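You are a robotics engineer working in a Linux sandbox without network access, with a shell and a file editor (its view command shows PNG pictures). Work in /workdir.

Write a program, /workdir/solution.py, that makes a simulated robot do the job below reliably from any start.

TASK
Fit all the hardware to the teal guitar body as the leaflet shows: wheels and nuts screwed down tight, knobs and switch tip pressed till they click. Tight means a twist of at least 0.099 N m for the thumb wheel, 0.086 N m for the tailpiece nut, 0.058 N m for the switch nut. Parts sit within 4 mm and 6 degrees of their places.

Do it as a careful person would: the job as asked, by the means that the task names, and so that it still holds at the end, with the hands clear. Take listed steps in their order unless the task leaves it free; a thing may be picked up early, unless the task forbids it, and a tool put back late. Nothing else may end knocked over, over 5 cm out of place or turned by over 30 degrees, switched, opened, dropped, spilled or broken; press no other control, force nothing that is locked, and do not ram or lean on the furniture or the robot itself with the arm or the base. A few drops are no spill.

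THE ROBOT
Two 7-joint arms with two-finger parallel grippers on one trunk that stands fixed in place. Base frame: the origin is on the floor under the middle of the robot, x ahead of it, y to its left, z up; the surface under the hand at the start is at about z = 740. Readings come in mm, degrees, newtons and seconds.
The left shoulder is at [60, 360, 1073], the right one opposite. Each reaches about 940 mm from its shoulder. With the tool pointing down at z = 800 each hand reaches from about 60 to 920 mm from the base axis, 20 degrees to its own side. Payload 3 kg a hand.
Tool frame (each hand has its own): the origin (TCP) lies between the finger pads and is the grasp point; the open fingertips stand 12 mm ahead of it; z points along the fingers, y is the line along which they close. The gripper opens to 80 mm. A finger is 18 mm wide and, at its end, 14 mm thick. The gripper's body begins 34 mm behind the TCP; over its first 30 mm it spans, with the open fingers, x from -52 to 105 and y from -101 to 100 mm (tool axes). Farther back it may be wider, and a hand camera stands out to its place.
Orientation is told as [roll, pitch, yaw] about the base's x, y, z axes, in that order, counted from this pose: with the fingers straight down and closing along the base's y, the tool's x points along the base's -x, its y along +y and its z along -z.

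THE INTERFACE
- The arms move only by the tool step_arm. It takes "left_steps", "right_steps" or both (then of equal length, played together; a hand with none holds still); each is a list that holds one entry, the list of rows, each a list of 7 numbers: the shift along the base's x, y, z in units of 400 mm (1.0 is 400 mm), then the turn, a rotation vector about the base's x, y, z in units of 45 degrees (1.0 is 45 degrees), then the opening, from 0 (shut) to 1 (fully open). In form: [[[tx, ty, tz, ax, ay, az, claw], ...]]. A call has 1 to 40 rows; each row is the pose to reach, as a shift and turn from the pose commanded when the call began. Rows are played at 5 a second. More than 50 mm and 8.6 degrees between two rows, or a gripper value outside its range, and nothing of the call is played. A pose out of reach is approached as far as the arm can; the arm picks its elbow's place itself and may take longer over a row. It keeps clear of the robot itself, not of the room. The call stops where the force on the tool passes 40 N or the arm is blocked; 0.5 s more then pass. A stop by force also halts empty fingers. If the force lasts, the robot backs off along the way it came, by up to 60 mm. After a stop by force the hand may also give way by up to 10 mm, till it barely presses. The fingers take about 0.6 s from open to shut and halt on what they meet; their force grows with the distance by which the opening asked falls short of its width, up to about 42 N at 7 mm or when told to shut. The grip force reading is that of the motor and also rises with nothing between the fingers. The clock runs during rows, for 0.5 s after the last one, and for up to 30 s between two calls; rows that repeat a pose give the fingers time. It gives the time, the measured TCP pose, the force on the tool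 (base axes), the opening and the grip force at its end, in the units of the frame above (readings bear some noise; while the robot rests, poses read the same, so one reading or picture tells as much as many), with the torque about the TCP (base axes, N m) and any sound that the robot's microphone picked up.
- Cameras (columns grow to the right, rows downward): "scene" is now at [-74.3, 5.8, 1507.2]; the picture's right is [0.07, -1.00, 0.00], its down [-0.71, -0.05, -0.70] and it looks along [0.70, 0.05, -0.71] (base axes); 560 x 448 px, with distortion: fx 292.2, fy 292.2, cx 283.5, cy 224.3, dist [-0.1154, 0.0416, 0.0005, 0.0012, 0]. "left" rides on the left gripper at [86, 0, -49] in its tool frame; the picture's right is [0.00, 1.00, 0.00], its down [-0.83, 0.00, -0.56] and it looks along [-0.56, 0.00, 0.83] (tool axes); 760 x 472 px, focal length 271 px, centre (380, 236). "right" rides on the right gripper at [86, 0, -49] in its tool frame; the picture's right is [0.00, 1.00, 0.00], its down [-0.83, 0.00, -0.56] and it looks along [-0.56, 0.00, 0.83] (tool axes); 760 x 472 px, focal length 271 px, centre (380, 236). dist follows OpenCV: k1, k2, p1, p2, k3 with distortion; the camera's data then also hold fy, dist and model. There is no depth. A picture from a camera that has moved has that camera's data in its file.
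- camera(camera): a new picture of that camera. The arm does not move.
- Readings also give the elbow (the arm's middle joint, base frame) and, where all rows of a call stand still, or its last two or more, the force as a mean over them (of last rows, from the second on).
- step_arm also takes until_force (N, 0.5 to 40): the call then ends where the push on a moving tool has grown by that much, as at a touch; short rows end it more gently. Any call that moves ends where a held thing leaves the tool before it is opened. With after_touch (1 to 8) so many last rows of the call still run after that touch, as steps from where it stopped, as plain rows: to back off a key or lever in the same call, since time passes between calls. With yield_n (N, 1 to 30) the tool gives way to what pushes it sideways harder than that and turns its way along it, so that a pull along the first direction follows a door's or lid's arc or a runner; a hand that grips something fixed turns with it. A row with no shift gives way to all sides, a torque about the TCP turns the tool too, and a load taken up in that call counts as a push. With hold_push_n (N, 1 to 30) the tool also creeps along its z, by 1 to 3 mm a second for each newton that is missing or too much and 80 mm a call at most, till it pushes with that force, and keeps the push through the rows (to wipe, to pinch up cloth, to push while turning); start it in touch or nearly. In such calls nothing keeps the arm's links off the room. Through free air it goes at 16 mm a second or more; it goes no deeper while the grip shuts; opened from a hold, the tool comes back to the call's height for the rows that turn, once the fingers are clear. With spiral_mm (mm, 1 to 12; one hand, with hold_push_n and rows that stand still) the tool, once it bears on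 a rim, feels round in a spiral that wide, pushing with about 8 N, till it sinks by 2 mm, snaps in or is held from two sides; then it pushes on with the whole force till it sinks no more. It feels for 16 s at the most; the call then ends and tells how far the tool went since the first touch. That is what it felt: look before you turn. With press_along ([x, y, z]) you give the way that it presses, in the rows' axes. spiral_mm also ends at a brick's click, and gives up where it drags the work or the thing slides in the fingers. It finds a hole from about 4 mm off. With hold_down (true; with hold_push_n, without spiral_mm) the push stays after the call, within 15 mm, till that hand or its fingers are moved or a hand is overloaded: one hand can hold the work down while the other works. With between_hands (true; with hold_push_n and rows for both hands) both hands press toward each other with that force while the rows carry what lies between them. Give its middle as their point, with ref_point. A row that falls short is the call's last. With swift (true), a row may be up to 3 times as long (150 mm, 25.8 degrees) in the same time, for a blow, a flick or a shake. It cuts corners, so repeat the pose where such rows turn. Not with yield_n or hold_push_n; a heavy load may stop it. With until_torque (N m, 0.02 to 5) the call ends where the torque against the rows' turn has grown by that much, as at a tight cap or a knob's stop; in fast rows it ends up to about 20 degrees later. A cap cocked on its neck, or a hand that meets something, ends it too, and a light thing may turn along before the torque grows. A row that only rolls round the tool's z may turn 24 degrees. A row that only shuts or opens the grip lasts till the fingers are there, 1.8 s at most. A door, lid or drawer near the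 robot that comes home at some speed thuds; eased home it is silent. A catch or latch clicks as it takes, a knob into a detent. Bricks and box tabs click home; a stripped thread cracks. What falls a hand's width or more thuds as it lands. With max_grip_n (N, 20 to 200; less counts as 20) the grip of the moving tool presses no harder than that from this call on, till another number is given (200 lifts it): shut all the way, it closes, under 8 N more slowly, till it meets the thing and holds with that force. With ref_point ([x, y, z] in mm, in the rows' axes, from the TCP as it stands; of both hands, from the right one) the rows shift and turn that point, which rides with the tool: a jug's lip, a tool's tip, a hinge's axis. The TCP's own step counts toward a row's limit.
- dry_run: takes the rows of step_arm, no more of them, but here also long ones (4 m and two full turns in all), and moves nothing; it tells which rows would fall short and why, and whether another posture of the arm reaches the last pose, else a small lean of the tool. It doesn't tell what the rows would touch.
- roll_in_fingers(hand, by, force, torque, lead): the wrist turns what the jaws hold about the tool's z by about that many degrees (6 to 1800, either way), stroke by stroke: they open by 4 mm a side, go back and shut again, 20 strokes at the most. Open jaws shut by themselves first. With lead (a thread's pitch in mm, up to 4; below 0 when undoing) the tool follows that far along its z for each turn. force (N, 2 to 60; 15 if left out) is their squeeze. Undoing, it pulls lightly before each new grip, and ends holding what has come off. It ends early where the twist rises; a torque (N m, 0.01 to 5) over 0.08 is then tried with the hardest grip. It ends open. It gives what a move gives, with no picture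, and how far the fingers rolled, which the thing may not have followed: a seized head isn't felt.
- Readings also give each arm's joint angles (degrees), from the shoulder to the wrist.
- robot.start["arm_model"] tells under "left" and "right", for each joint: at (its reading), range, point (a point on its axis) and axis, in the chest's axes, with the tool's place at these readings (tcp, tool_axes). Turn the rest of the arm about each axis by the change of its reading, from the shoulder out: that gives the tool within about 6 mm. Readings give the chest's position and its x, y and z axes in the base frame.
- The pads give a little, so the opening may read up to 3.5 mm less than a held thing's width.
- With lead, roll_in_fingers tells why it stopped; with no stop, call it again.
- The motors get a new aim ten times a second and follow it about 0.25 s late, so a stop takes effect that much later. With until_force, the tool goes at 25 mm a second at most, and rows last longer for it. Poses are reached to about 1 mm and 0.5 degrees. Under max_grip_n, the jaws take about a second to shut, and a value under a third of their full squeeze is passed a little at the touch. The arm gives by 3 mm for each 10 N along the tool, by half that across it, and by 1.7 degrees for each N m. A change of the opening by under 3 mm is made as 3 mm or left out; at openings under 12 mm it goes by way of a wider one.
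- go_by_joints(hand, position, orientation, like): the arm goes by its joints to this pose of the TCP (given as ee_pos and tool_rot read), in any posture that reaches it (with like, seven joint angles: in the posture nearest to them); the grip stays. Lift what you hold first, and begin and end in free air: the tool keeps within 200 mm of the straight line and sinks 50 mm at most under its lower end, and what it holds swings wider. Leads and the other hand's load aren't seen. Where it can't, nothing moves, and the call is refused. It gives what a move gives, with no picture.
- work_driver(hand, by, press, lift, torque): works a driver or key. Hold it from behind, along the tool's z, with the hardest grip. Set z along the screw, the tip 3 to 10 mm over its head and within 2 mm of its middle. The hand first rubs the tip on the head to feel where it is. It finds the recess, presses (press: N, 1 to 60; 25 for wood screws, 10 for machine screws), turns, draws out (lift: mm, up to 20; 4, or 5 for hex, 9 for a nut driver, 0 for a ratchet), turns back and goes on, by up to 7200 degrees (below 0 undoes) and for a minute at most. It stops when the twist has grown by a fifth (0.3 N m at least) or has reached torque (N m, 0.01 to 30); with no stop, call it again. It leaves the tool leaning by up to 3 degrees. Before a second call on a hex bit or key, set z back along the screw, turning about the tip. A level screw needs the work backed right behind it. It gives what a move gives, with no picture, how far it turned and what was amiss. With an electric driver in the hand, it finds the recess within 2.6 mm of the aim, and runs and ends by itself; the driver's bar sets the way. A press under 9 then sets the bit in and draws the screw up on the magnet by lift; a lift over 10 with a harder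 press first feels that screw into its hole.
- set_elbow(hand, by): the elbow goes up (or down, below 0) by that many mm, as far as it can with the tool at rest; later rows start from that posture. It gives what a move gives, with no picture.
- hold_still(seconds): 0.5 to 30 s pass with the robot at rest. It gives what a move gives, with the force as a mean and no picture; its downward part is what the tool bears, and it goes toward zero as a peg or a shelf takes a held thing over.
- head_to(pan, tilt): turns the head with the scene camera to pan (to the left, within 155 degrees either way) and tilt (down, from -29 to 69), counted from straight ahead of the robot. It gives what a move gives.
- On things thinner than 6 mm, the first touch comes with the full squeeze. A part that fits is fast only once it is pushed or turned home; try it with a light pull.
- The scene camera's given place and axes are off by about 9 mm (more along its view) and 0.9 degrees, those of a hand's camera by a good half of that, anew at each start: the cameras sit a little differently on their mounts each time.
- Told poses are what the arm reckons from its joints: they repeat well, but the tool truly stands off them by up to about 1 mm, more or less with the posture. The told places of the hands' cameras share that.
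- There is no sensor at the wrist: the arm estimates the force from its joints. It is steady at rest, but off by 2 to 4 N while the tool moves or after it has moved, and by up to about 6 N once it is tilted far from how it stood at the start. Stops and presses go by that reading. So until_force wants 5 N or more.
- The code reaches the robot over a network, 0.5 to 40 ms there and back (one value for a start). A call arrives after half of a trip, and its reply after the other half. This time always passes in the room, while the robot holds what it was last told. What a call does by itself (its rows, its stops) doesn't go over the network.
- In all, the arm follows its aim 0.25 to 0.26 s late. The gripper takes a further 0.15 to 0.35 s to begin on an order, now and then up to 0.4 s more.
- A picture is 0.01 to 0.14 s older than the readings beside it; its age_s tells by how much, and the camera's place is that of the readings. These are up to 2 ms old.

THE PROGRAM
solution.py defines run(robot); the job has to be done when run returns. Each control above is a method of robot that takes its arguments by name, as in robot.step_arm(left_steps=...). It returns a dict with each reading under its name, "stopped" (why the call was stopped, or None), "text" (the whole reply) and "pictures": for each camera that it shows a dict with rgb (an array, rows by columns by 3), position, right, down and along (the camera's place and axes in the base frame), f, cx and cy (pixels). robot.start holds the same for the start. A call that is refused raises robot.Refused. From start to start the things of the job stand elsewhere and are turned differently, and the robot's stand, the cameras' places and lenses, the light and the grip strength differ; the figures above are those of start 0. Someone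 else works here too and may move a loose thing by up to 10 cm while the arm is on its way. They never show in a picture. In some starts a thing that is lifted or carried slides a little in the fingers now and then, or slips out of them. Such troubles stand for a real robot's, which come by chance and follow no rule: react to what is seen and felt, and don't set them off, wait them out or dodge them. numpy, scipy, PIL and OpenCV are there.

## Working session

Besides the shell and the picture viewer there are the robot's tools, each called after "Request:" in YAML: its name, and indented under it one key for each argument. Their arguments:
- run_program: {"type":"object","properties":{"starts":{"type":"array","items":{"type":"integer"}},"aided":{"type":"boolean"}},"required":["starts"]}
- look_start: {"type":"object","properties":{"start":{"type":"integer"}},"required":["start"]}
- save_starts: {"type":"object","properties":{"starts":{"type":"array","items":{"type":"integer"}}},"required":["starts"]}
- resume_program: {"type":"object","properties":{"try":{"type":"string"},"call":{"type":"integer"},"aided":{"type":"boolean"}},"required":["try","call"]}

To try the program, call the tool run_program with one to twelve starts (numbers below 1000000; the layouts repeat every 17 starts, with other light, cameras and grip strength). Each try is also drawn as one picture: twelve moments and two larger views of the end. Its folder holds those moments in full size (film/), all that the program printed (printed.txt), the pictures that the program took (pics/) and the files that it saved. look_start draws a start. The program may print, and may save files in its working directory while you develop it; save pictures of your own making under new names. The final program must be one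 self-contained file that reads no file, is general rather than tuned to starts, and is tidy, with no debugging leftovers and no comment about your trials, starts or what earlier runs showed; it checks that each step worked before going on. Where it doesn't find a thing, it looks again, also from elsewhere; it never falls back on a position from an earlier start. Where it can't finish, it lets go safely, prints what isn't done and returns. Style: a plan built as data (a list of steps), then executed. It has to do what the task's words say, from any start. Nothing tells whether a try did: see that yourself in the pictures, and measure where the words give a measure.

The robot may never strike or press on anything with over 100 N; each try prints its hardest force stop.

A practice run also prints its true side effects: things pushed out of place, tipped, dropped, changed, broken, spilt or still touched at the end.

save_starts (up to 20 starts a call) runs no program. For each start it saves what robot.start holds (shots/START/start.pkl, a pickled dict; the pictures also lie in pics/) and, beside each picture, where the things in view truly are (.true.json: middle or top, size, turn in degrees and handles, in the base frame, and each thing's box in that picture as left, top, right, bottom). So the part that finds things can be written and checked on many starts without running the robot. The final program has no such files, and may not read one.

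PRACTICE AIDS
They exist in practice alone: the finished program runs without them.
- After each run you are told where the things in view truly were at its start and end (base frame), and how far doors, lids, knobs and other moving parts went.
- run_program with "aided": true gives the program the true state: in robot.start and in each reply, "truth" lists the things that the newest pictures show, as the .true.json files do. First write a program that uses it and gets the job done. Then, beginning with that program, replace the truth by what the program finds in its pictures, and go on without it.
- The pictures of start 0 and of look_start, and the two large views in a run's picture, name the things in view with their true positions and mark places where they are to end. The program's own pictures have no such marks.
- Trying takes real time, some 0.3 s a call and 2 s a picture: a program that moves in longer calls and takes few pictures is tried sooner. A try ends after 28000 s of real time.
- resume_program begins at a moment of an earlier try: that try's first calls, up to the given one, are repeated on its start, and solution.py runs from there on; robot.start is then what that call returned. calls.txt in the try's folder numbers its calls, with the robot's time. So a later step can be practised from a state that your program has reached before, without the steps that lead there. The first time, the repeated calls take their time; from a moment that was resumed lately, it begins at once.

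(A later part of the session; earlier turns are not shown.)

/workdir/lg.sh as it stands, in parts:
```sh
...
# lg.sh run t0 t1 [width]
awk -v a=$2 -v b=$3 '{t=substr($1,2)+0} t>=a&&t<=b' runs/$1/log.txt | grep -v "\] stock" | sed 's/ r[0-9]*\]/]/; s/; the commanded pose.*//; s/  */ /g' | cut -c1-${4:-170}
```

Request:
run_program:
  starts: [2,5,8,10,11,16,1,3,4,6,7,9]
  aided: true

```text
start 2: the program ran to its end; ended at 455 s after 288 calls; force stops 0; side effects: none; picture: runs/020_start2/film.png
truly, at the start (base frame, mm): guitar body middle [459.0, -15.0, 775.0], turned -90.0 degrees; gold pickup middle [410.0, 268.0, 755.0], turned 178.0 degrees; pickup ring middle [497.0, 422.0, 744.0], turned -26.0 degrees; black pickup middle [352.0, 410.0, 755.0], turned 42.0 degrees; pickup ring middle [635.0, 397.0, 744.0], turned -161.0 degrees; guitar bridge middle [739.0, 208.0, 747.0], turned -18.0 degrees; tailpiece middle [589.0, 280.0, 746.0], turned 129.0 degrees; switch ring middle [383.0, -282.0, 759.0], turned -66.0 degrees; thumb wheel middle [279.0, -95.0, 744.0], turned -26.0 degrees; tailpiece nut middle [519.0, -340.0, 745.0], turned -180.0 degrees; thumb wheel middle [577.0, -327.0, 744.0], turned 6.0 degrees; tailpiece nut middle [389.0, -339.0, 745.0], turned -11.0 degrees; cream knob middle [447.0, -462.0, 748.0], turned 131.0 degrees; cream knob middle [450.0, -273.0, 748.0], turned -87.0 degrees; black knob middle [470.0, -337.0, 748.0], turned 56.0 degrees; black knob middle [456.0, -391.0, 748.0], turned -22.0 degrees
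truly, at the end (base frame, mm): guitar body middle [458.0, -16.0, 775.0], turned -90.0 degrees; gold pickup middle [410.0, 268.0, 755.0], turned 178.0 degrees; pickup ring middle [497.0, 422.0, 744.0], turned -26.0 degrees; black pickup middle [352.0, 410.0, 755.0], turned 42.0 degrees; pickup ring middle [635.0, 397.0, 744.0], turned -161.0 degrees; guitar bridge middle [739.0, 208.0, 747.0], turned -18.0 degrees; tailpiece middle [459.0, 96.0, 791.0], turned 91.0 degrees; switch ring middle [383.0, -282.0, 759.0], turned -66.0 degrees; thumb wheel middle [279.0, -95.0, 744.0], turned -26.0 degrees; tailpiece nut middle [499.0, 96.0, 802.0], turned 34.0 degrees; thumb wheel middle [577.0, -327.0, 744.0], turned 6.0 degrees; tailpiece nut middle [417.0, 96.0, 802.0], turned -52.0 degrees; cream knob middle [447.0, -462.0, 748.0], turned 131.0 degrees; cream knob middle [450.0, -273.0, 748.0], turned -87.0 degrees; black knob middle [470.0, -337.0, 748.0], turned 56.0 degrees; black knob middle [456.0, -391.0, 748.0], turned -22.0 degrees
[455] All the hardware is fitted.

start 5: the program ran to its end; ended at 85 s after 59 calls; force stops 0; side effects: none; picture: runs/020_start5/film.png
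truly, at the start (base frame, mm): guitar body middle [462.0, -63.0, 775.0], turned -88.0 degrees; gold pickup middle [326.0, 305.0, 755.0], turned -27.0 degrees; pickup ring middle [580.0, 403.0, 744.0], turned -11.0 degrees; black pickup middle [415.0, 202.0, 755.0], turned -1.0 degrees; pickup ring middle [464.0, 321.0, 744.0], turned 92.0 degrees; guitar bridge middle [679.0, 197.0, 747.0], turned 144.0 degrees; tailpiece middle [602.0, 222.0, 746.0], turned 1.0 degrees; switch ring middle [359.0, -366.0, 759.0], turned -112.0 degrees; thumb wheel middle [279.0, -168.0, 744.0], turned -179.0 degrees; tailpiece nut middle [498.0, -309.0, 745.0], turned -37.0 degrees; thumb wheel middle [505.0, -401.0, 744.0], turned -144.0 degrees; tailpiece nut middle [456.0, -372.0, 745.0], turned 156.0 degrees; cream knob middle [295.0, -384.0, 748.0], turned -135.0 degrees; cream knob middle [711.0, -509.0, 748.0], turned 102.0 degrees; black knob middle [624.0, -503.0, 748.0], turned 160.0 degrees; black knob middle [397.0, -300.0, 748.0], turned -57.0 degrees
truly, at the end (base frame, mm): guitar body middle [462.0, -63.0, 775.0], turned -88.0 degrees; gold pickup middle [326.0, 305.0, 755.0], turned -27.0 degrees; pickup ring middle [580.0, 403.0, 744.0], turned -11.0 degrees; black pickup middle [415.0, 202.0, 755.0], turned -1.0 degrees; pickup ring middle [464.0, 321.0, 744.0], turned 92.0 degrees; guitar bridge middle [679.0, 197.0, 747.0], turned 144.0 degrees; tailpiece middle [618.0, 147.0, 746.0], turned 0.0 degrees; switch ring middle [359.0, -366.0, 759.0], turned -112.0 degrees; thumb wheel middle [279.0, -168.0, 744.0], turned -179.0 degrees; tailpiece nut middle [498.0, -309.0, 745.0], turned -37.0 degrees; thumb wheel middle [505.0, -401.0, 744.0], turned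 -144.0 degrees; tailpiece nut middle [456.0, -372.0, 745.0], turned 156.0 degrees; cream knob middle [295.0, -384.0, 748.0], turned -135.0 degrees; cream knob middle [711.0, -509.0, 748.0], turned 102.0 degrees; black knob middle [624.0, -503.0, 748.0], turned 160.0 degrees; black knob middle [397.0, -300.0, 748.0], turned -57.0 degrees
[85] most recent call last):
  File "solution.py", line 1751, in run
    try: _run(_Robot(robot))
         ~~~~^^^^^^^^^^^^^^^
  File "solution.py", line 1698, in run
    job.carry_out(step)
    ~~~~~~~~~~~~~^^^^^^
  File "solution.py", line 1802, in _carry3
    _carry2(self, step)
    ~~~~~~~^^^^^^^^^^^^
  File "solution.py", line 1778, in _carry2
    def _carry2(self, step): _save(self); _carry(self, step)
                                          ~~~~~~^^^^^^^^^^^^
  File "solution.py", line 1668, in carry_out
    self.set_in(self.pick_up(step), step)
                ~~~~~~~~~~~~^^^^^^
  File "solution.py", line 1473, in pick_up
    seen = self.inspect(arm, part)
  File "solution.py", line 1437, in inspect
    self.bench.exchange(part, *[best] * (best.score > 0.4))
                               ~~~~~~~^~~~~~~~~~~~~~~~~~~~
TypeError: can't multiply sequence by non-int of type 'numpy.bool'

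start 8: the program ran to its end; ended at 477 s after 295 calls; force stops 0; side effects: none; picture: runs/020_start8/film.png
truly, at the start (base frame, mm): guitar body middle [439.0, -26.0, 775.0], turned -92.0 degrees; gold pickup middle [748.0, 284.0, 755.0], turned 106.0 degrees; pickup ring middle [710.0, 172.0, 744.0], turned -54.0 degrees; black pickup middle [319.0, 340.0, 755.0], turned -170.0 degrees; pickup ring middle [388.0, 230.0, 744.0], turned -81.0 degrees; guitar bridge middle [502.0, 226.0, 747.0], turned -86.0 degrees; tailpiece middle [593.0, 247.0, 746.0], turned -179.0 degrees; switch ring middle [382.0, -470.0, 759.0], turned -88.0 degrees; thumb wheel middle [344.0, -278.0, 744.0], turned -70.0 degrees; tailpiece nut middle [639.0, -408.0, 745.0], turned -68.0 degrees; thumb wheel middle [584.0, -473.0, 744.0], turned -122.0 degrees; tailpiece nut middle [368.0, -371.0, 745.0], turned -164.0 degrees; cream knob middle [447.0, -460.0, 748.0], turned -141.0 degrees; cream knob middle [649.0, -477.0, 748.0], turned 84.0 degrees; black knob middle [560.0, -290.0, 748.0], turned -83.0 degrees; black knob middle [507.0, -480.0, 748.0], turned -174.0 degrees
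truly, at the end (base frame, mm): guitar body middle [439.0, -27.0, 775.0], turned -92.0 degrees; gold pickup middle [748.0, 284.0, 755.0], turned 106.0 degrees; pickup ring middle [710.0, 172.0, 744.0], turned -54.0 degrees; black pickup middle [319.0, 340.0, 755.0], turned -170.0 degrees; pickup ring middle [388.0, 230.0, 744.0], turned -81.0 degrees; guitar bridge middle [502.0, 226.0, 747.0], turned -86.0 degrees; tailpiece middle [444.0, 85.0, 791.0], turned -92.0 degrees; switch ring middle [382.0, -470.0, 759.0], turned -88.0 degrees; thumb wheel middle [344.0, -278.0, 744.0], turned -70.0 degrees; tailpiece nut middle [403.0, 86.0, 802.0], turned -34.0 degrees; thumb wheel middle [584.0, -473.0, 744.0], turned -122.0 degrees; tailpiece nut middle [485.0, 83.0, 802.0], turned 47.0 degrees; cream knob middle [447.0, -460.0, 748.0], turned -141.0 degrees; cream knob middle [649.0, -477.0, 748.0], turned 84.0 degrees; black knob middle [560.0, -290.0, 748.0], turned -83.0 degrees; black knob middle [507.0, -480.0, 748.0], turned -174.0 degrees
[478] All the hardware is fitted.

start 10: the program ran to its end; ended at 378 s after 247 calls; force stops 0; side effects: none; picture: runs/020_start10/film.png
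truly, at the start (base frame, mm): guitar body middle [559.0, -17.0, 775.0], turned -90.0 degrees; gold pickup middle [442.0, 300.0, 755.0], turned 116.0 degrees; pickup ring middle [681.0, 258.0, 744.0], turned -102.0 degrees; black pickup middle [569.0, 252.0, 755.0], turned 81.0 degrees; pickup ring middle [619.0, 444.0, 744.0], turned -10.0 degrees; guitar bridge middle [799.0, 171.0, 747.0], turned 119.0 degrees; tailpiece middle [778.0, 273.0, 746.0], turned 175.0 degrees; switch ring middle [541.0, -279.0, 759.0], turned -65.0 degrees; thumb wheel middle [430.0, -407.0, 744.0], turned 168.0 degrees; tailpiece nut middle [648.0, -286.0, 745.0], turned 156.0 degrees; thumb wheel middle [380.0, -32.0, 744.0], turned 85.0 degrees; tailpiece nut middle [814.0, -365.0, 745.0], turned -23.0 degrees; cream knob middle [534.0, -440.0, 748.0], turned -17.0 degrees; cream knob middle [620.0, -390.0, 748.0], turned -164.0 degrees; black knob middle [672.0, -451.0, 748.0], turned -101.0 degrees; black knob middle [413.0, -265.0, 748.0], turned 59.0 degrees
truly, at the end (base frame, mm): guitar body middle [559.0, -17.0, 775.0], turned -90.0 degrees; gold pickup middle [442.0, 300.0, 755.0], turned 116.0 degrees; pickup ring middle [681.0, 258.0, 744.0], turned -102.0 degrees; black pickup middle [569.0, 252.0, 755.0], turned 81.0 degrees; pickup ring middle [619.0, 444.0, 744.0], turned -10.0 degrees; guitar bridge middle [799.0, 171.0, 747.0], turned 119.0 degrees; tailpiece middle [560.0, 95.0, 791.0], turned -90.0 degrees; switch ring middle [541.0, -279.0, 759.0], turned -65.0 degrees; thumb wheel middle [430.0, -407.0, 744.0], turned 168.0 degrees; tailpiece nut middle [561.0, -18.0, 777.0], turned 178.0 degrees; thumb wheel middle [380.0, -32.0, 744.0], turned 85.0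 degrees; tailpiece nut middle [601.0, 95.0, 802.0], turned -161.0 degrees; cream knob middle [534.0, -440.0, 748.0], turned -17.0 degrees; cream knob middle [620.0, -390.0, 748.0], turned -164.0 degrees; black knob middle [672.0, -451.0, 748.0], turned -101.0 degrees; black knob middle [413.0, -265.0, 748.0], turned 59.0 degrees
[96] tailpiece: the tailpiece has left the fingers; looking again
[328] tailpiece nut: the tailpiece nut has left the fingers; looking again
[372] tailpiece nut: the fingers did not get hold of the tailpiece nut; looking again
[372] Stopping: the tailpiece nut could not be fitted.
[378] Not done: tailpiece nut, switch tip

start 11: the program ran to its end; ended at 285 s after 166 calls; force stops 0; side effects: none; picture: runs/020_start11/film.png
truly, at the start (base frame, mm): guitar body middle [665.0, 82.0, 775.0], turned -90.0 degrees; gold pickup middle [604.0, 338.0, 755.0], turned -75.0 degrees; pickup ring middle [734.0, 351.0, 744.0], turned 80.0 degrees; black pickup middle [609.0, 508.0, 755.0], turned 159.0 degrees; pickup ring middle [523.0, 456.0, 744.0], turned 164.0 degrees; guitar bridge middle [679.0, 420.0, 747.0], turned 87.0 degrees; tailpiece middle [818.0, 442.0, 746.0], turned -124.0 degrees; switch ring middle [611.0, -304.0, 759.0], turned -104.0 degrees; thumb wheel middle [637.0, -364.0, 744.0], turned 18.0 degrees; tailpiece nut middle [594.0, -238.0, 745.0], turned -152.0 degrees; thumb wheel middle [675.0, -232.0, 744.0], turned 18.0 degrees; tailpiece nut middle [647.0, -148.0, 745.0], turned -125.0 degrees; cream knob middle [728.0, -154.0, 748.0], turned 60.0 degrees; cream knob middle [541.0, -259.0, 748.0], turned 38.0 degrees; black knob middle [569.0, -150.0, 748.0], turned -179.0 degrees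; black knob middle [491.0, -301.0, 748.0], turned 111.0 degrees
truly, at the end (base frame, mm): guitar body middle [665.0, 82.0, 775.0], turned -90.0 degrees; gold pickup middle [604.0, 338.0, 755.0], turned -75.0 degrees; pickup ring middle [734.0, 351.0, 744.0], turned 80.0 degrees; black pickup middle [609.0, 508.0, 755.0], turned 159.0 degrees; pickup ring middle [523.0, 456.0, 744.0], turned 164.0 degrees; guitar bridge middle [679.0, 420.0, 747.0], turned 87.0 degrees; tailpiece middle [667.0, 194.0, 791.0], turned -90.0 degrees; switch ring middle [611.0, -304.0, 759.0], turned -104.0 degrees; thumb wheel middle [637.0, -364.0, 744.0], turned 18.0 degrees; tailpiece nut middle [618.0, -171.0, 745.0], turned -150.0 degrees; thumb wheel middle [675.0, -232.0, 744.0], turned 18.0 degrees; tailpiece nut middle [707.0, 194.0, 802.0], turned 124.0 degrees; cream knob middle [728.0, -154.0, 748.0], turned 60.0 degrees; cream knob middle [541.0, -259.0, 748.0], turned 38.0 degrees; black knob middle [569.0, -150.0, 748.0], turned -179.0 degrees; black knob middle [491.0, -301.0, 748.0], turned 111.0 degrees
[285] most recent call last):
  File "solution.py", line 1751, in run
    try: _run(_Robot(robot))
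         ~~~~^^^^^^^^^^^^^^^
  File "solution.py", line 1698, in run
    job.carry_out(step)
    ~~~~~~~~~~~~~^^^^^^
  File "solution.py", line 1802, in _carry3
    _carry2(self, step)
    ~~~~~~~^^^^^^^^^^^^
  File "solution.py", line 1778, in _carry2
    def _carry2(self, step): _save(self); _carry(self, step)
                                          ~~~~~~^^^^^^^^^^^^
  File "solution.py", line 1668, in carry_out
    self.set_in(self.pick_up(step), step)
                ~~~~~~~~~~~~^^^^^^
  File "solution.py", line 1473, in pick_up
    seen = self.inspect(arm, part)
  File "solution.py", line 1437, in inspect
    self.bench.exchange(part, *[best] * (best.score > 0.4))
                               ~~~~~~~^~~~~~~~~~~~~~~~~~~~
TypeError: can't multiply sequence by non-int of type 'numpy.bool'

start 16: the program ran to its end; ended at 454 s after 283 calls; force stops 0; side effects: none; picture: runs/020_start16/film.png
truly, at the start (base frame, mm): guitar body middle [516.0, -89.0, 775.0], turned -90.0 degrees; gold pickup middle [484.0, 166.0, 755.0], turned -96.0 degrees; pickup ring middle [596.0, 213.0, 744.0], turned -29.0 degrees; black pickup middle [445.0, 356.0, 755.0], turned 54.0 degrees; pickup ring middle [589.0, 425.0, 744.0], turned 82.0 degrees; guitar bridge middle [770.0, 138.0, 747.0], turned 154.0 degrees; tailpiece middle [352.0, 256.0, 746.0], turned 139.0 degrees; switch ring middle [497.0, -472.0, 759.0], turned -73.0 degrees; thumb wheel middle [360.0, -373.0, 744.0], turned 103.0 degrees; tailpiece nut middle [617.0, -505.0, 745.0], turned -80.0 degrees; thumb wheel middle [614.0, -335.0, 744.0], turned 166.0 degrees; tailpiece nut middle [308.0, -297.0, 745.0], turned -119.0 degrees; cream knob middle [333.0, -138.0, 748.0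], turned 143.0 degrees; cream knob middle [317.0, -228.0, 748.0], turned 169.0 degrees; black knob middle [562.0, -475.0, 748.0], turned -69.0 degrees; black knob middle [723.0, -418.0, 748.0], turned -56.0 degrees
truly, at the end (base frame, mm): guitar body middle [516.0, -89.0, 775.0], turned -90.0 degrees; gold pickup middle [484.0, 166.0, 755.0], turned -96.0 degrees; pickup ring middle [596.0, 213.0, 744.0], turned -29.0 degrees; black pickup middle [445.0, 356.0, 755.0], turned 54.0 degrees; pickup ring middle [589.0, 425.0, 744.0], turned 82.0 degrees; guitar bridge middle [770.0, 138.0, 747.0], turned 154.0 degrees; tailpiece middle [516.0, 23.0, 791.0], turned 90.0 degrees; switch ring middle [497.0, -472.0, 759.0], turned -73.0 degrees; thumb wheel middle [360.0, -373.0, 744.0], turned 103.0 degrees; tailpiece nut middle [475.0, 22.0, 802.0], turned -133.0 degrees; thumb wheel middle [614.0, -335.0, 744.0], turned 166.0 degrees; tailpiece nut middle [557.0, 23.0, 802.0], turned 153.0 degrees; cream knob middle [333.0, -138.0, 748.0], turned 143.0 degrees; cream knob middle [317.0, -228.0, 748.0], turned 169.0 degrees; black knob middle [562.0, -475.0, 748.0], turned -69.0 degrees; black knob middle [723.0, -418.0, 748.0], turned -56.0 degrees
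[454] All the hardware is fitted.

start 1: the program ran to its end; ended at 289 s after 171 calls; force stops 0; side effects: none; picture: runs/020_start1/film.png
truly, at the start (base frame, mm): guitar body middle [653.0, 75.0, 775.0], turned -87.0 degrees; gold pickup middle [535.0, 333.0, 755.0], turned -172.0 degrees; pickup ring middle [634.0, 384.0, 744.0], turned 140.0 degrees; black pickup middle [684.0, 542.0, 755.0], turned -55.0 degrees; pickup ring middle [727.0, 438.0, 744.0], turned -4.0 degrees; guitar bridge middle [834.0, 491.0, 747.0], turned -142.0 degrees; tailpiece middle [926.0, 437.0, 746.0], turned -7.0 degrees; switch ring middle [595.0, -329.0, 759.0], turned -119.0 degrees; thumb wheel middle [655.0, -215.0, 744.0], turned -124.0 degrees; tailpiece nut middle [694.0, -296.0, 745.0], turned 150.0 degrees; thumb wheel middle [685.0, -168.0, 744.0], turned -98.0 degrees; tailpiece nut middle [508.0, -284.0, 745.0], turned 171.0 degrees; cream knob middle [751.0, -278.0, 748.0], turned -29.0 degrees; cream knob middle [901.0, -244.0, 748.0], turned -82.0 degrees; black knob middle [799.0, -271.0, 748.0], turned 4.0 degrees; black knob middle [567.0, -192.0, 748.0], turned 171.0 degrees
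truly, at the end (base frame, mm): guitar body middle [652.0, 74.0, 775.0], turned -87.0 degrees; gold pickup middle [535.0, 333.0, 755.0], turned -172.0 degrees; pickup ring middle [634.0, 384.0, 744.0], turned 140.0 degrees; black pickup middle [684.0, 542.0, 755.0], turned -55.0 degrees; pickup ring middle [727.0, 438.0, 744.0], turned -4.0 degrees; guitar bridge middle [834.0, 491.0, 747.0], turned -142.0 degrees; tailpiece middle [926.0, 437.0, 746.0], turned -7.0 degrees; switch ring middle [595.0, -329.0, 759.0], turned -119.0 degrees; thumb wheel middle [687.0, 136.0, 789.0], turned 74.0 degrees; tailpiece nut middle [694.0, -296.0, 745.0], turned 150.0 degrees; thumb wheel middle [566.0, -210.0, 751.0], turned -32.0 degrees; tailpiece nut middle [508.0, -284.0, 745.0], turned 171.0 degrees; cream knob middle [751.0, -278.0, 748.0], turned -29.0 degrees; cream knob middle [901.0, -244.0, 748.0], turned -82.0 degrees; black knob middle [799.0, -271.0, 748.0], turned 4.0 degrees; black knob middle [568.0, -190.0, 748.0], turned 170.0 degrees
[283] Stopping: the fingers met something beside the thumb wheel.
[288] Not done: thumb wheel

start 3: the program ran to its end; ended at 127 s after 97 calls; force stops 0; side effects: none; picture: runs/020_start3/film.png
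truly, at the start (base frame, mm): guitar body middle [497.0, -20.0, 775.0], turned -91.0 degrees; gold pickup middle [421.0, 232.0, 755.0], turned -155.0 degrees; pickup ring middle [523.0, 453.0, 744.0], turned -2.0 degrees; black pickup middle [343.0, 373.0, 755.0], turned 61.0 degrees; pickup ring middle [470.0, 352.0, 744.0], turned -74.0 degrees; guitar bridge middle [687.0, 244.0, 747.0], turned -68.0 degrees; tailpiece middle [671.0, 340.0, 746.0], turned 52.0 degrees; switch ring middle [430.0, -417.0, 759.0], turned -81.0 degrees; thumb wheel middle [725.0, -464.0, 744.0], turned 95.0 degrees; tailpiece nut middle [559.0, -434.0, 745.0], turned -154.0 degrees; thumb wheel middle [352.0, -336.0, 744.0], turned -75.0 degrees; tailpiece nut middle [603.0, -379.0, 745.0], turned -18.0 degrees; cream knob middle [416.0, -268.0, 748.0], turned -99.0 degrees; cream knob middle [362.0, -401.0, 748.0], turned -24.0 degrees; black knob middle [525.0, -297.0, 748.0], turned 83.0 degrees; black knob middle [712.0, -347.0, 748.0], turned -19.0 degrees
truly, at the end (base frame, mm): guitar body middle [497.0, -20.0, 775.0], turned -91.0 degrees; gold pickup middle [421.0, 232.0, 755.0], turned -155.0 degrees; pickup ring middle [523.0, 453.0, 744.0], turned -2.0 degrees; black pickup middle [343.0, 373.0, 755.0], turned 61.0 degrees; pickup ring middle [470.0, 352.0, 744.0], turned -74.0 degrees; guitar bridge middle [687.0, 244.0, 747.0], turned -68.0 degrees; tailpiece middle [671.0, 340.0, 746.0], turned 52.0 degrees; switch ring middle [432.0, -418.0, 760.0], turned -88.0 degrees; thumb wheel middle [725.0, -464.0, 744.0], turned 95.0 degrees; tailpiece nut middle [559.0, -434.0, 745.0], turned -154.0 degrees; thumb wheel middle [352.0, -336.0, 744.0], turned -75.0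 degrees; tailpiece nut middle [603.0, -379.0, 745.0], turned -18.0 degrees; cream knob middle [402.0, 19.0, 793.0], turned -130.0 degrees; cream knob middle [362.0, -401.0, 748.0], turned -24.0 degrees; black knob middle [525.0, -297.0, 748.0], turned 83.0 degrees; black knob middle [712.0, -347.0, 748.0], turned -19.0 degrees
[123] Stopping: the fingers met something beside the cream knob.
[127] Not done: cream knob, black knob, black knob

start 4: the program ran to its end; ended at 657 s after 492 calls; force stops 0; side effects: none; picture: runs/020_start4/film.png
truly, at the start (base frame, mm): guitar body middle [495.0, 6.0, 775.0], turned -84.0 degrees; gold pickup middle [557.0, 365.0, 755.0], turned 154.0 degrees; pickup ring middle [385.0, 276.0, 744.0], turned 93.0 degrees; black pickup middle [405.0, 350.0, 755.0], turned -92.0 degrees; pickup ring middle [434.0, 481.0, 744.0], turned -106.0 degrees; guitar bridge middle [773.0, 388.0, 747.0], turned 43.0 degrees; tailpiece middle [782.0, 163.0, 746.0], turned 107.0 degrees; switch ring middle [405.0, -399.0, 759.0], turned -79.0 degrees; thumb wheel middle [494.0, -247.0, 744.0], turned -55.0 degrees; tailpiece nut middle [382.0, -281.0, 745.0], turned -139.0 degrees; thumb wheel middle [539.0, -422.0, 744.0], turned 138.0 degrees; tailpiece nut middle [447.0, -285.0, 745.0], turned 139.0 degrees; cream knob middle [476.0, -377.0, 748.0], turned -112.0 degrees; cream knob middle [618.0, -384.0, 748.0], turned 16.0 degrees; black knob middle [555.0, -327.0, 748.0], turned 90.0 degrees; black knob middle [615.0, -254.0, 748.0], turned 81.0 degrees
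truly, at the end (base frame, mm): guitar body middle [495.0, 6.0, 775.0], turned -84.0 degrees; gold pickup middle [505.0, -70.0, 781.0], turned -84.0 degrees; pickup ring middle [379.0, 271.0, 744.0], turned 93.0 degrees; black pickup middle [495.0, 11.0, 781.0], turned 96.0 degrees; pickup ring middle [434.0, 481.0, 744.0], turned -106.0 degrees; guitar bridge middle [773.0, 388.0, 747.0], turned 43.0 degrees; tailpiece middle [782.0, 163.0, 746.0], turned 107.0 degrees; switch ring middle [405.0, -399.0, 759.0], turned -79.0 degrees; thumb wheel middle [494.0, -247.0, 744.0], turned -55.0 degrees; tailpiece nut middle [382.0, -281.0, 745.0], turned -139.0 degrees; thumb wheel middle [539.0, -422.0, 744.0], turned 138.0 degrees; tailpiece nut middle [447.0, -285.0, 745.0], turned 139.0 degrees; cream knob middle [476.0, -377.0, 748.0], turned -112.0 degrees; cream knob middle [618.0, -384.0, 748.0], turned 16.0 degrees; black knob middle [555.0, -327.0, 748.0], turned 90.0 degrees; black knob middle [615.0, -254.0, 748.0], turned 81.0 degrees
[152] black pickup: the fingers did not get hold of the black pickup; looking again
[235] black pickup: the fingers did not get hold of the black pickup; looking again
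[284] black pickup: the fingers did not get hold of the black pickup; looking again
[657] All the hardware is fitted.

start 6: the program ran to its end; ended at 292 s after 189 calls; force stops 1, the hardest at 40 N; side effects: none; picture: runs/020_start6/film.png
truly, at the start (base frame, mm): guitar body middle [478.0, -62.0, 775.0], turned -91.0 degrees; gold pickup middle [395.0, 270.0, 755.0], turned 12.0 degrees; pickup ring middle [454.0, 359.0, 744.0], turned 90.0 degrees; black pickup middle [322.0, 393.0, 755.0], turned -76.0 degrees; pickup ring middle [638.0, 287.0, 744.0], turned 142.0 degrees; guitar bridge middle [521.0, 233.0, 747.0], turned 127.0 degrees; tailpiece middle [753.0, 271.0, 746.0], turned -108.0 degrees; switch ring middle [376.0, -453.0, 759.0], turned -73.0 degrees; thumb wheel middle [477.0, -303.0, 744.0], turned 18.0 degrees; tailpiece nut middle [338.0, -311.0, 745.0], turned 111.0 degrees; thumb wheel middle [328.0, -513.0, 744.0], turned 4.0 degrees; tailpiece nut middle [268.0, -101.0, 745.0], turned 128.0 degrees; cream knob middle [286.0, -203.0, 748.0], turned 92.0 degrees; cream knob middle [452.0, -416.0, 748.0], turned -104.0 degrees; black knob middle [345.0, -368.0, 748.0], turned -64.0 degrees; black knob middle [673.0, -420.0, 748.0], turned -40.0 degrees
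truly, at the end (base frame, mm): guitar body middle [478.0, -63.0, 775.0], turned -91.0 degrees; gold pickup middle [393.0, 269.0, 755.0], turned 11.0 degrees; pickup ring middle [454.0, 359.0, 744.0], turned 90.0 degrees; black pickup middle [322.0, 393.0, 755.0], turned -76.0 degrees; pickup ring middle [638.0, 287.0, 744.0], turned 142.0 degrees; guitar bridge middle [521.0, 233.0, 747.0], turned 127.0 degrees; tailpiece middle [482.0, 49.0, 791.0], turned -91.0 degrees; switch ring middle [376.0, -453.0, 759.0], turned -73.0 degrees; thumb wheel middle [477.0, -303.0, 744.0], turned 18.0 degrees; tailpiece nut middle [522.0, 48.0, 802.0], turned -46.0 degrees; thumb wheel middle [328.0, -513.0, 744.0], turned 4.0 degrees; tailpiece nut middle [335.0, 197.0, 751.0], turned -60.0 degrees; cream knob middle [286.0, -203.0, 748.0], turned 92.0 degrees; cream knob middle [452.0, -416.0, 748.0], turned -104.0 degrees; black knob middle [345.0, -368.0, 748.0], turned -64.0 degrees; black knob middle [673.0, -420.0, 748.0], turned -40.0 degrees
[288] Stopping: the fingers met something beside the tailpiece nut.
[292] Not done: tailpiece nut

start 7: the program ran to its end; ended at 260 s after 179 calls; force stops 0; side effects: none; picture: runs/020_start7/film.png
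truly, at the start (base frame, mm): guitar body middle [565.0, -18.0, 775.0], turned -90.0 degrees; gold pickup middle [427.0, 273.0, 755.0], turned 110.0 degrees; pickup ring middle [707.0, 370.0, 744.0], turned 87.0 degrees; black pickup middle [573.0, 395.0, 755.0], turned 4.0 degrees; pickup ring middle [435.0, 429.0, 744.0], turned 99.0 degrees; guitar bridge middle [592.0, 238.0, 747.0], turned 48.0 degrees; tailpiece middle [769.0, 274.0, 746.0], turned 158.0 degrees; switch ring middle [569.0, -323.0, 759.0], turned -99.0 degrees; thumb wheel middle [456.0, -364.0, 744.0], turned 19.0 degrees; tailpiece nut middle [628.0, -292.0, 745.0], turned -121.0 degrees; thumb wheel middle [387.0, -422.0, 744.0], turned -19.0 degrees; tailpiece nut middle [466.0, -246.0, 745.0], turned 122.0 degrees; cream knob middle [505.0, -410.0, 748.0], turned -173.0 degrees; cream knob middle [480.0, -471.0, 748.0], turned -114.0 degrees; black knob middle [412.0, -268.0, 748.0], turned -20.0 degrees; black knob middle [642.0, -450.0, 748.0], turned 74.0 degrees
truly, at the end (base frame, mm): guitar body middle [565.0, -18.0, 775.0], turned -90.0 degrees; gold pickup middle [427.0, 273.0, 755.0], turned 110.0 degrees; pickup ring middle [707.0, 370.0, 744.0], turned 87.0 degrees; black pickup middle [573.0, 395.0, 755.0], turned 4.0 degrees; pickup ring middle [435.0, 429.0, 744.0], turned 99.0 degrees; guitar bridge middle [592.0, 238.0, 747.0], turned 48.0 degrees; tailpiece middle [769.0, 274.0, 746.0], turned 158.0 degrees; switch ring middle [652.0, -139.0, 783.0], turned 5.0 degrees; thumb wheel middle [456.0, -364.0, 744.0], turned 19.0 degrees; tailpiece nut middle [628.0, -292.0, 745.0], turned -121.0 degrees; thumb wheel middle [387.0, -422.0, 744.0], turned -19.0 degrees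; tailpiece nut middle [466.0, -246.0, 745.0], turned 122.0 degrees; cream knob middle [505.0, -410.0, 748.0], turned -173.0 degrees; cream knob middle [480.0, -471.0, 748.0], turned -114.0 degrees; black knob middle [412.0, -268.0, 748.0], turned -20.0 degrees; black knob middle [642.0, -450.0, 748.0], turned 74.0 degrees
[255] Stopping: the switch nut could not be picked up.
[260] Not done: switch nut, switch tip

start 9: the program ran to its end; ended at 302 s after 314 calls; force stops 1, the hardest at 40 N; side effects: none; picture: runs/020_start9/film.png
truly, at the start (base frame, mm): guitar body middle [551.0, 7.0, 775.0], turned -85.0 degrees; gold pickup middle [463.0, 392.0, 755.0], turned 29.0 degrees; pickup ring middle [617.0, 263.0, 744.0], turned -91.0 degrees; black pickup middle [420.0, 251.0, 755.0], turned 89.0 degrees; pickup ring middle [599.0, 440.0, 744.0], turned 42.0 degrees; guitar bridge middle [769.0, 415.0, 747.0], turned -38.0 degrees; tailpiece middle [700.0, 396.0, 746.0], turned -4.0 degrees; switch ring middle [625.0, -338.0, 759.0], turned -108.0 degrees; thumb wheel middle [540.0, -352.0, 744.0], turned 126.0 degrees; tailpiece nut middle [698.0, -441.0, 745.0], turned 137.0 degrees; thumb wheel middle [476.0, -305.0, 744.0], turned -42.0 degrees; tailpiece nut middle [465.0, -415.0, 745.0], turned -147.0 degrees; cream knob middle [458.0, -357.0, 748.0], turned 69.0 degrees; cream knob middle [481.0, -234.0, 748.0], turned 175.0 degrees; black knob middle [647.0, -405.0, 748.0], turned 170.0 degrees; black knob middle [559.0, -287.0, 748.0], turned 101.0 degrees
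truly, at the end (base frame, mm): guitar body middle [551.0, 7.0, 775.0], turned -85.0 degrees; gold pickup middle [544.0, 278.0, 762.0], turned -154.0 degrees; pickup ring middle [619.0, 262.0, 744.0], turned -90.0 degrees; black pickup middle [415.0, 251.0, 755.0], turned 87.0 degrees; pickup ring middle [599.0, 440.0, 744.0], turned 42.0 degrees; guitar bridge middle [769.0, 415.0, 747.0], turned -38.0 degrees; tailpiece middle [700.0, 396.0, 746.0], turned -4.0 degrees; switch ring middle [625.0, -338.0, 759.0], turned -108.0 degrees; thumb wheel middle [540.0, -352.0, 744.0], turned 126.0 degrees; tailpiece nut middle [698.0, -441.0, 745.0], turned 137.0 degrees; thumb wheel middle [476.0, -305.0, 744.0], turned -42.0 degrees; tailpiece nut middle [465.0, -415.0, 745.0], turned -147.0 degrees; cream knob middle [458.0, -357.0, 748.0], turned 69.0 degrees; cream knob middle [481.0, -234.0, 748.0], turned 175.0 degrees; black knob middle [647.0, -405.0, 748.0], turned 170.0 degrees; black knob middle [559.0, -287.0, 748.0], turned 101.0 degrees
[283] gold pickup: the gold pickup could not be picked up; looking again
[288] gold pickup: no way is clear for the left hand; looking again
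[292] gold pickup: no way is clear for the left hand; looking again
[296] gold pickup: no way is clear for the left hand; looking again
[296] Stopping: the gold pickup could not be fitted.
[302] Not done: gold pickup, black knob, black knob
```

```bash
cd /workdir
for k in 1 3 6; do echo == $k; grep -v "\] stock\|track\|stroke\|\] look" runs/020_start$k/log.txt | sed 's/ r[0-9]*\]/]/; s/; the commanded pose.*//; s/  */ /g' | tail -14 | cut -c1-260; done
```

```text
== 1
[96 #68] > step_arm the right tool went since the first touch: [-0.9, -1.0, -18.3] / stopped in row 10 (right hand): it sank and bears again, or is held from two sides
[96 #68] spiral 7.23 [-0.7 -0.7 -0.2 -0.3 -0.1] 2.80
[111 #77] in place thumb wheel 0.65 [ 0.1 -0. 7.4]
[232 #139] in place thumb wheel 0.68 [0.1 0. 2.7]
[232 #139] DONE thumb wheel
[232 #139] way thumb wheel [ 684.4 -169. 744. ] 180 right Grip(turn=120, pitch=50, skew=0.0, along=5, room=7, righting=90) [ 554.3 -213.7 758.6 60. -30. ]
[247 #146] inspect thumb wheel [ 684.3 -168.9 744. ] [-0. 0.2 -0. ] 0.78 [('thumb wheel', 0.78)]
[252 #148] took thumb wheel [-0.2 0.8 -0.4 0.1 0. ] 20.40
[272 #162] way thumb wheel [ 565.4 -210.2 750.7] 90 right Grip(turn=0, pitch=50, skew=0.0, along=5, room=7, righting=90) [ 584.3 -150.5 755.9 30. -30. ]
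[280 #167] inspect thumb wheel [ 566.2 -210.2 750.7] [ 0.8 0. -0. ] 0.77 [('thumb wheel', 0.77)]
[283 #168] > step_arm stopped in row 12 (right hand): the force on the tool changed by as much as was asked
[283 #168] PRINT Stopping: the fingers met something beside the thumb wheel.
[288 #171] PRINT Not done: thumb wheel
[288 #171] real 890.34
== 3
[105 #78] press -0.64 8.30 False
[105 #79] press -0.64 10.30 False
[106 #80] press -0.84 14.40 False
[107 #81] press -1.04 16.90 False
[108 #82] > step_arm heard: snap
[108 #82] press -1.84 19.10 True
[111 #88] in place cream knob 0.81 [ 0. -0.1 3.4]
[111 #88] DONE cream knob
[111 #88] way cream knob [ 361.6 -401.1 748.2] 180 right Grip(turn=165, pitch=50, skew=0.0, along=5, room=7, righting=90) [ 381.7 -309.8 758.9 90. -30. ]
[120 #93] inspect cream knob [ 361.4 -399.9 748.2] [-0.3 1.2 -0. ] 0.52 [('cream knob', 0.52)]
[123 #94] > step_arm stopped in row 13 (right hand): the force on the tool changed by as much as was asked
[123 #94] PRINT Stopping: the fingers met something beside the cream knob.
[127 #97] PRINT Not done: cream knob, black knob, black knob
[127 #97] real 443.38
== 6
[134 #94] > step_arm the right tool went since the first touch: [-2.2, -1.8, -2.7] / stopped in row 10 (right hand): it sank and bears again, or is held from two sides
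[134 #94] spiral 20.75 [-1.5 -1.3 -1.4 -0.1 0.1] 1.80
[138 #100] in place tailpiece nut 0.59 [ 0.2 -0.2 21.7]
[236 #156] in place tailpiece nut 0.67 [-0. 0.1 14.1]
[236 #156] DONE tailpiece nut
[236 #156] way tailpiece nut [ 268.5 -100.5 745.3] 180 right Grip(turn=315, pitch=50, skew=0.0, along=5, room=7, righting=90) [324.3 200.6 758.6 30. -30. ]
[243 #161] inspect tailpiece nut [ 267.8 -100.4 745.2] [-0.7 0.1 -0. ] 0.72 [('tailpiece nut', 0.72)]
[248 #163] took tailpiece nut [-0.2 -0.2 0.1 0. 0.1] 20.90
[278 #180] way tailpiece nut [334.3 197. 750.7] 90 left Grip(turn=0, pitch=50, skew=0.0, along=5, room=7, righting=90) [388.3 181.1 755.9 -90. -30. ]
[285 #185] inspect tailpiece nut [334.7 197.4 750.7] [ 0.5 0.4 -0. ] 0.69 [('tailpiece nut', 0.69)]
[288 #186] > step_arm stopped in row 9 (left hand): the force on the tool passed its limit at 40 N (the readings are from after the stop)
[288 #186] PRINT Stopping: the fingers met something beside the tailpiece nut.
[292 #189] PRINT Not done: tailpiece nut
[292 #189] real 973.51
```

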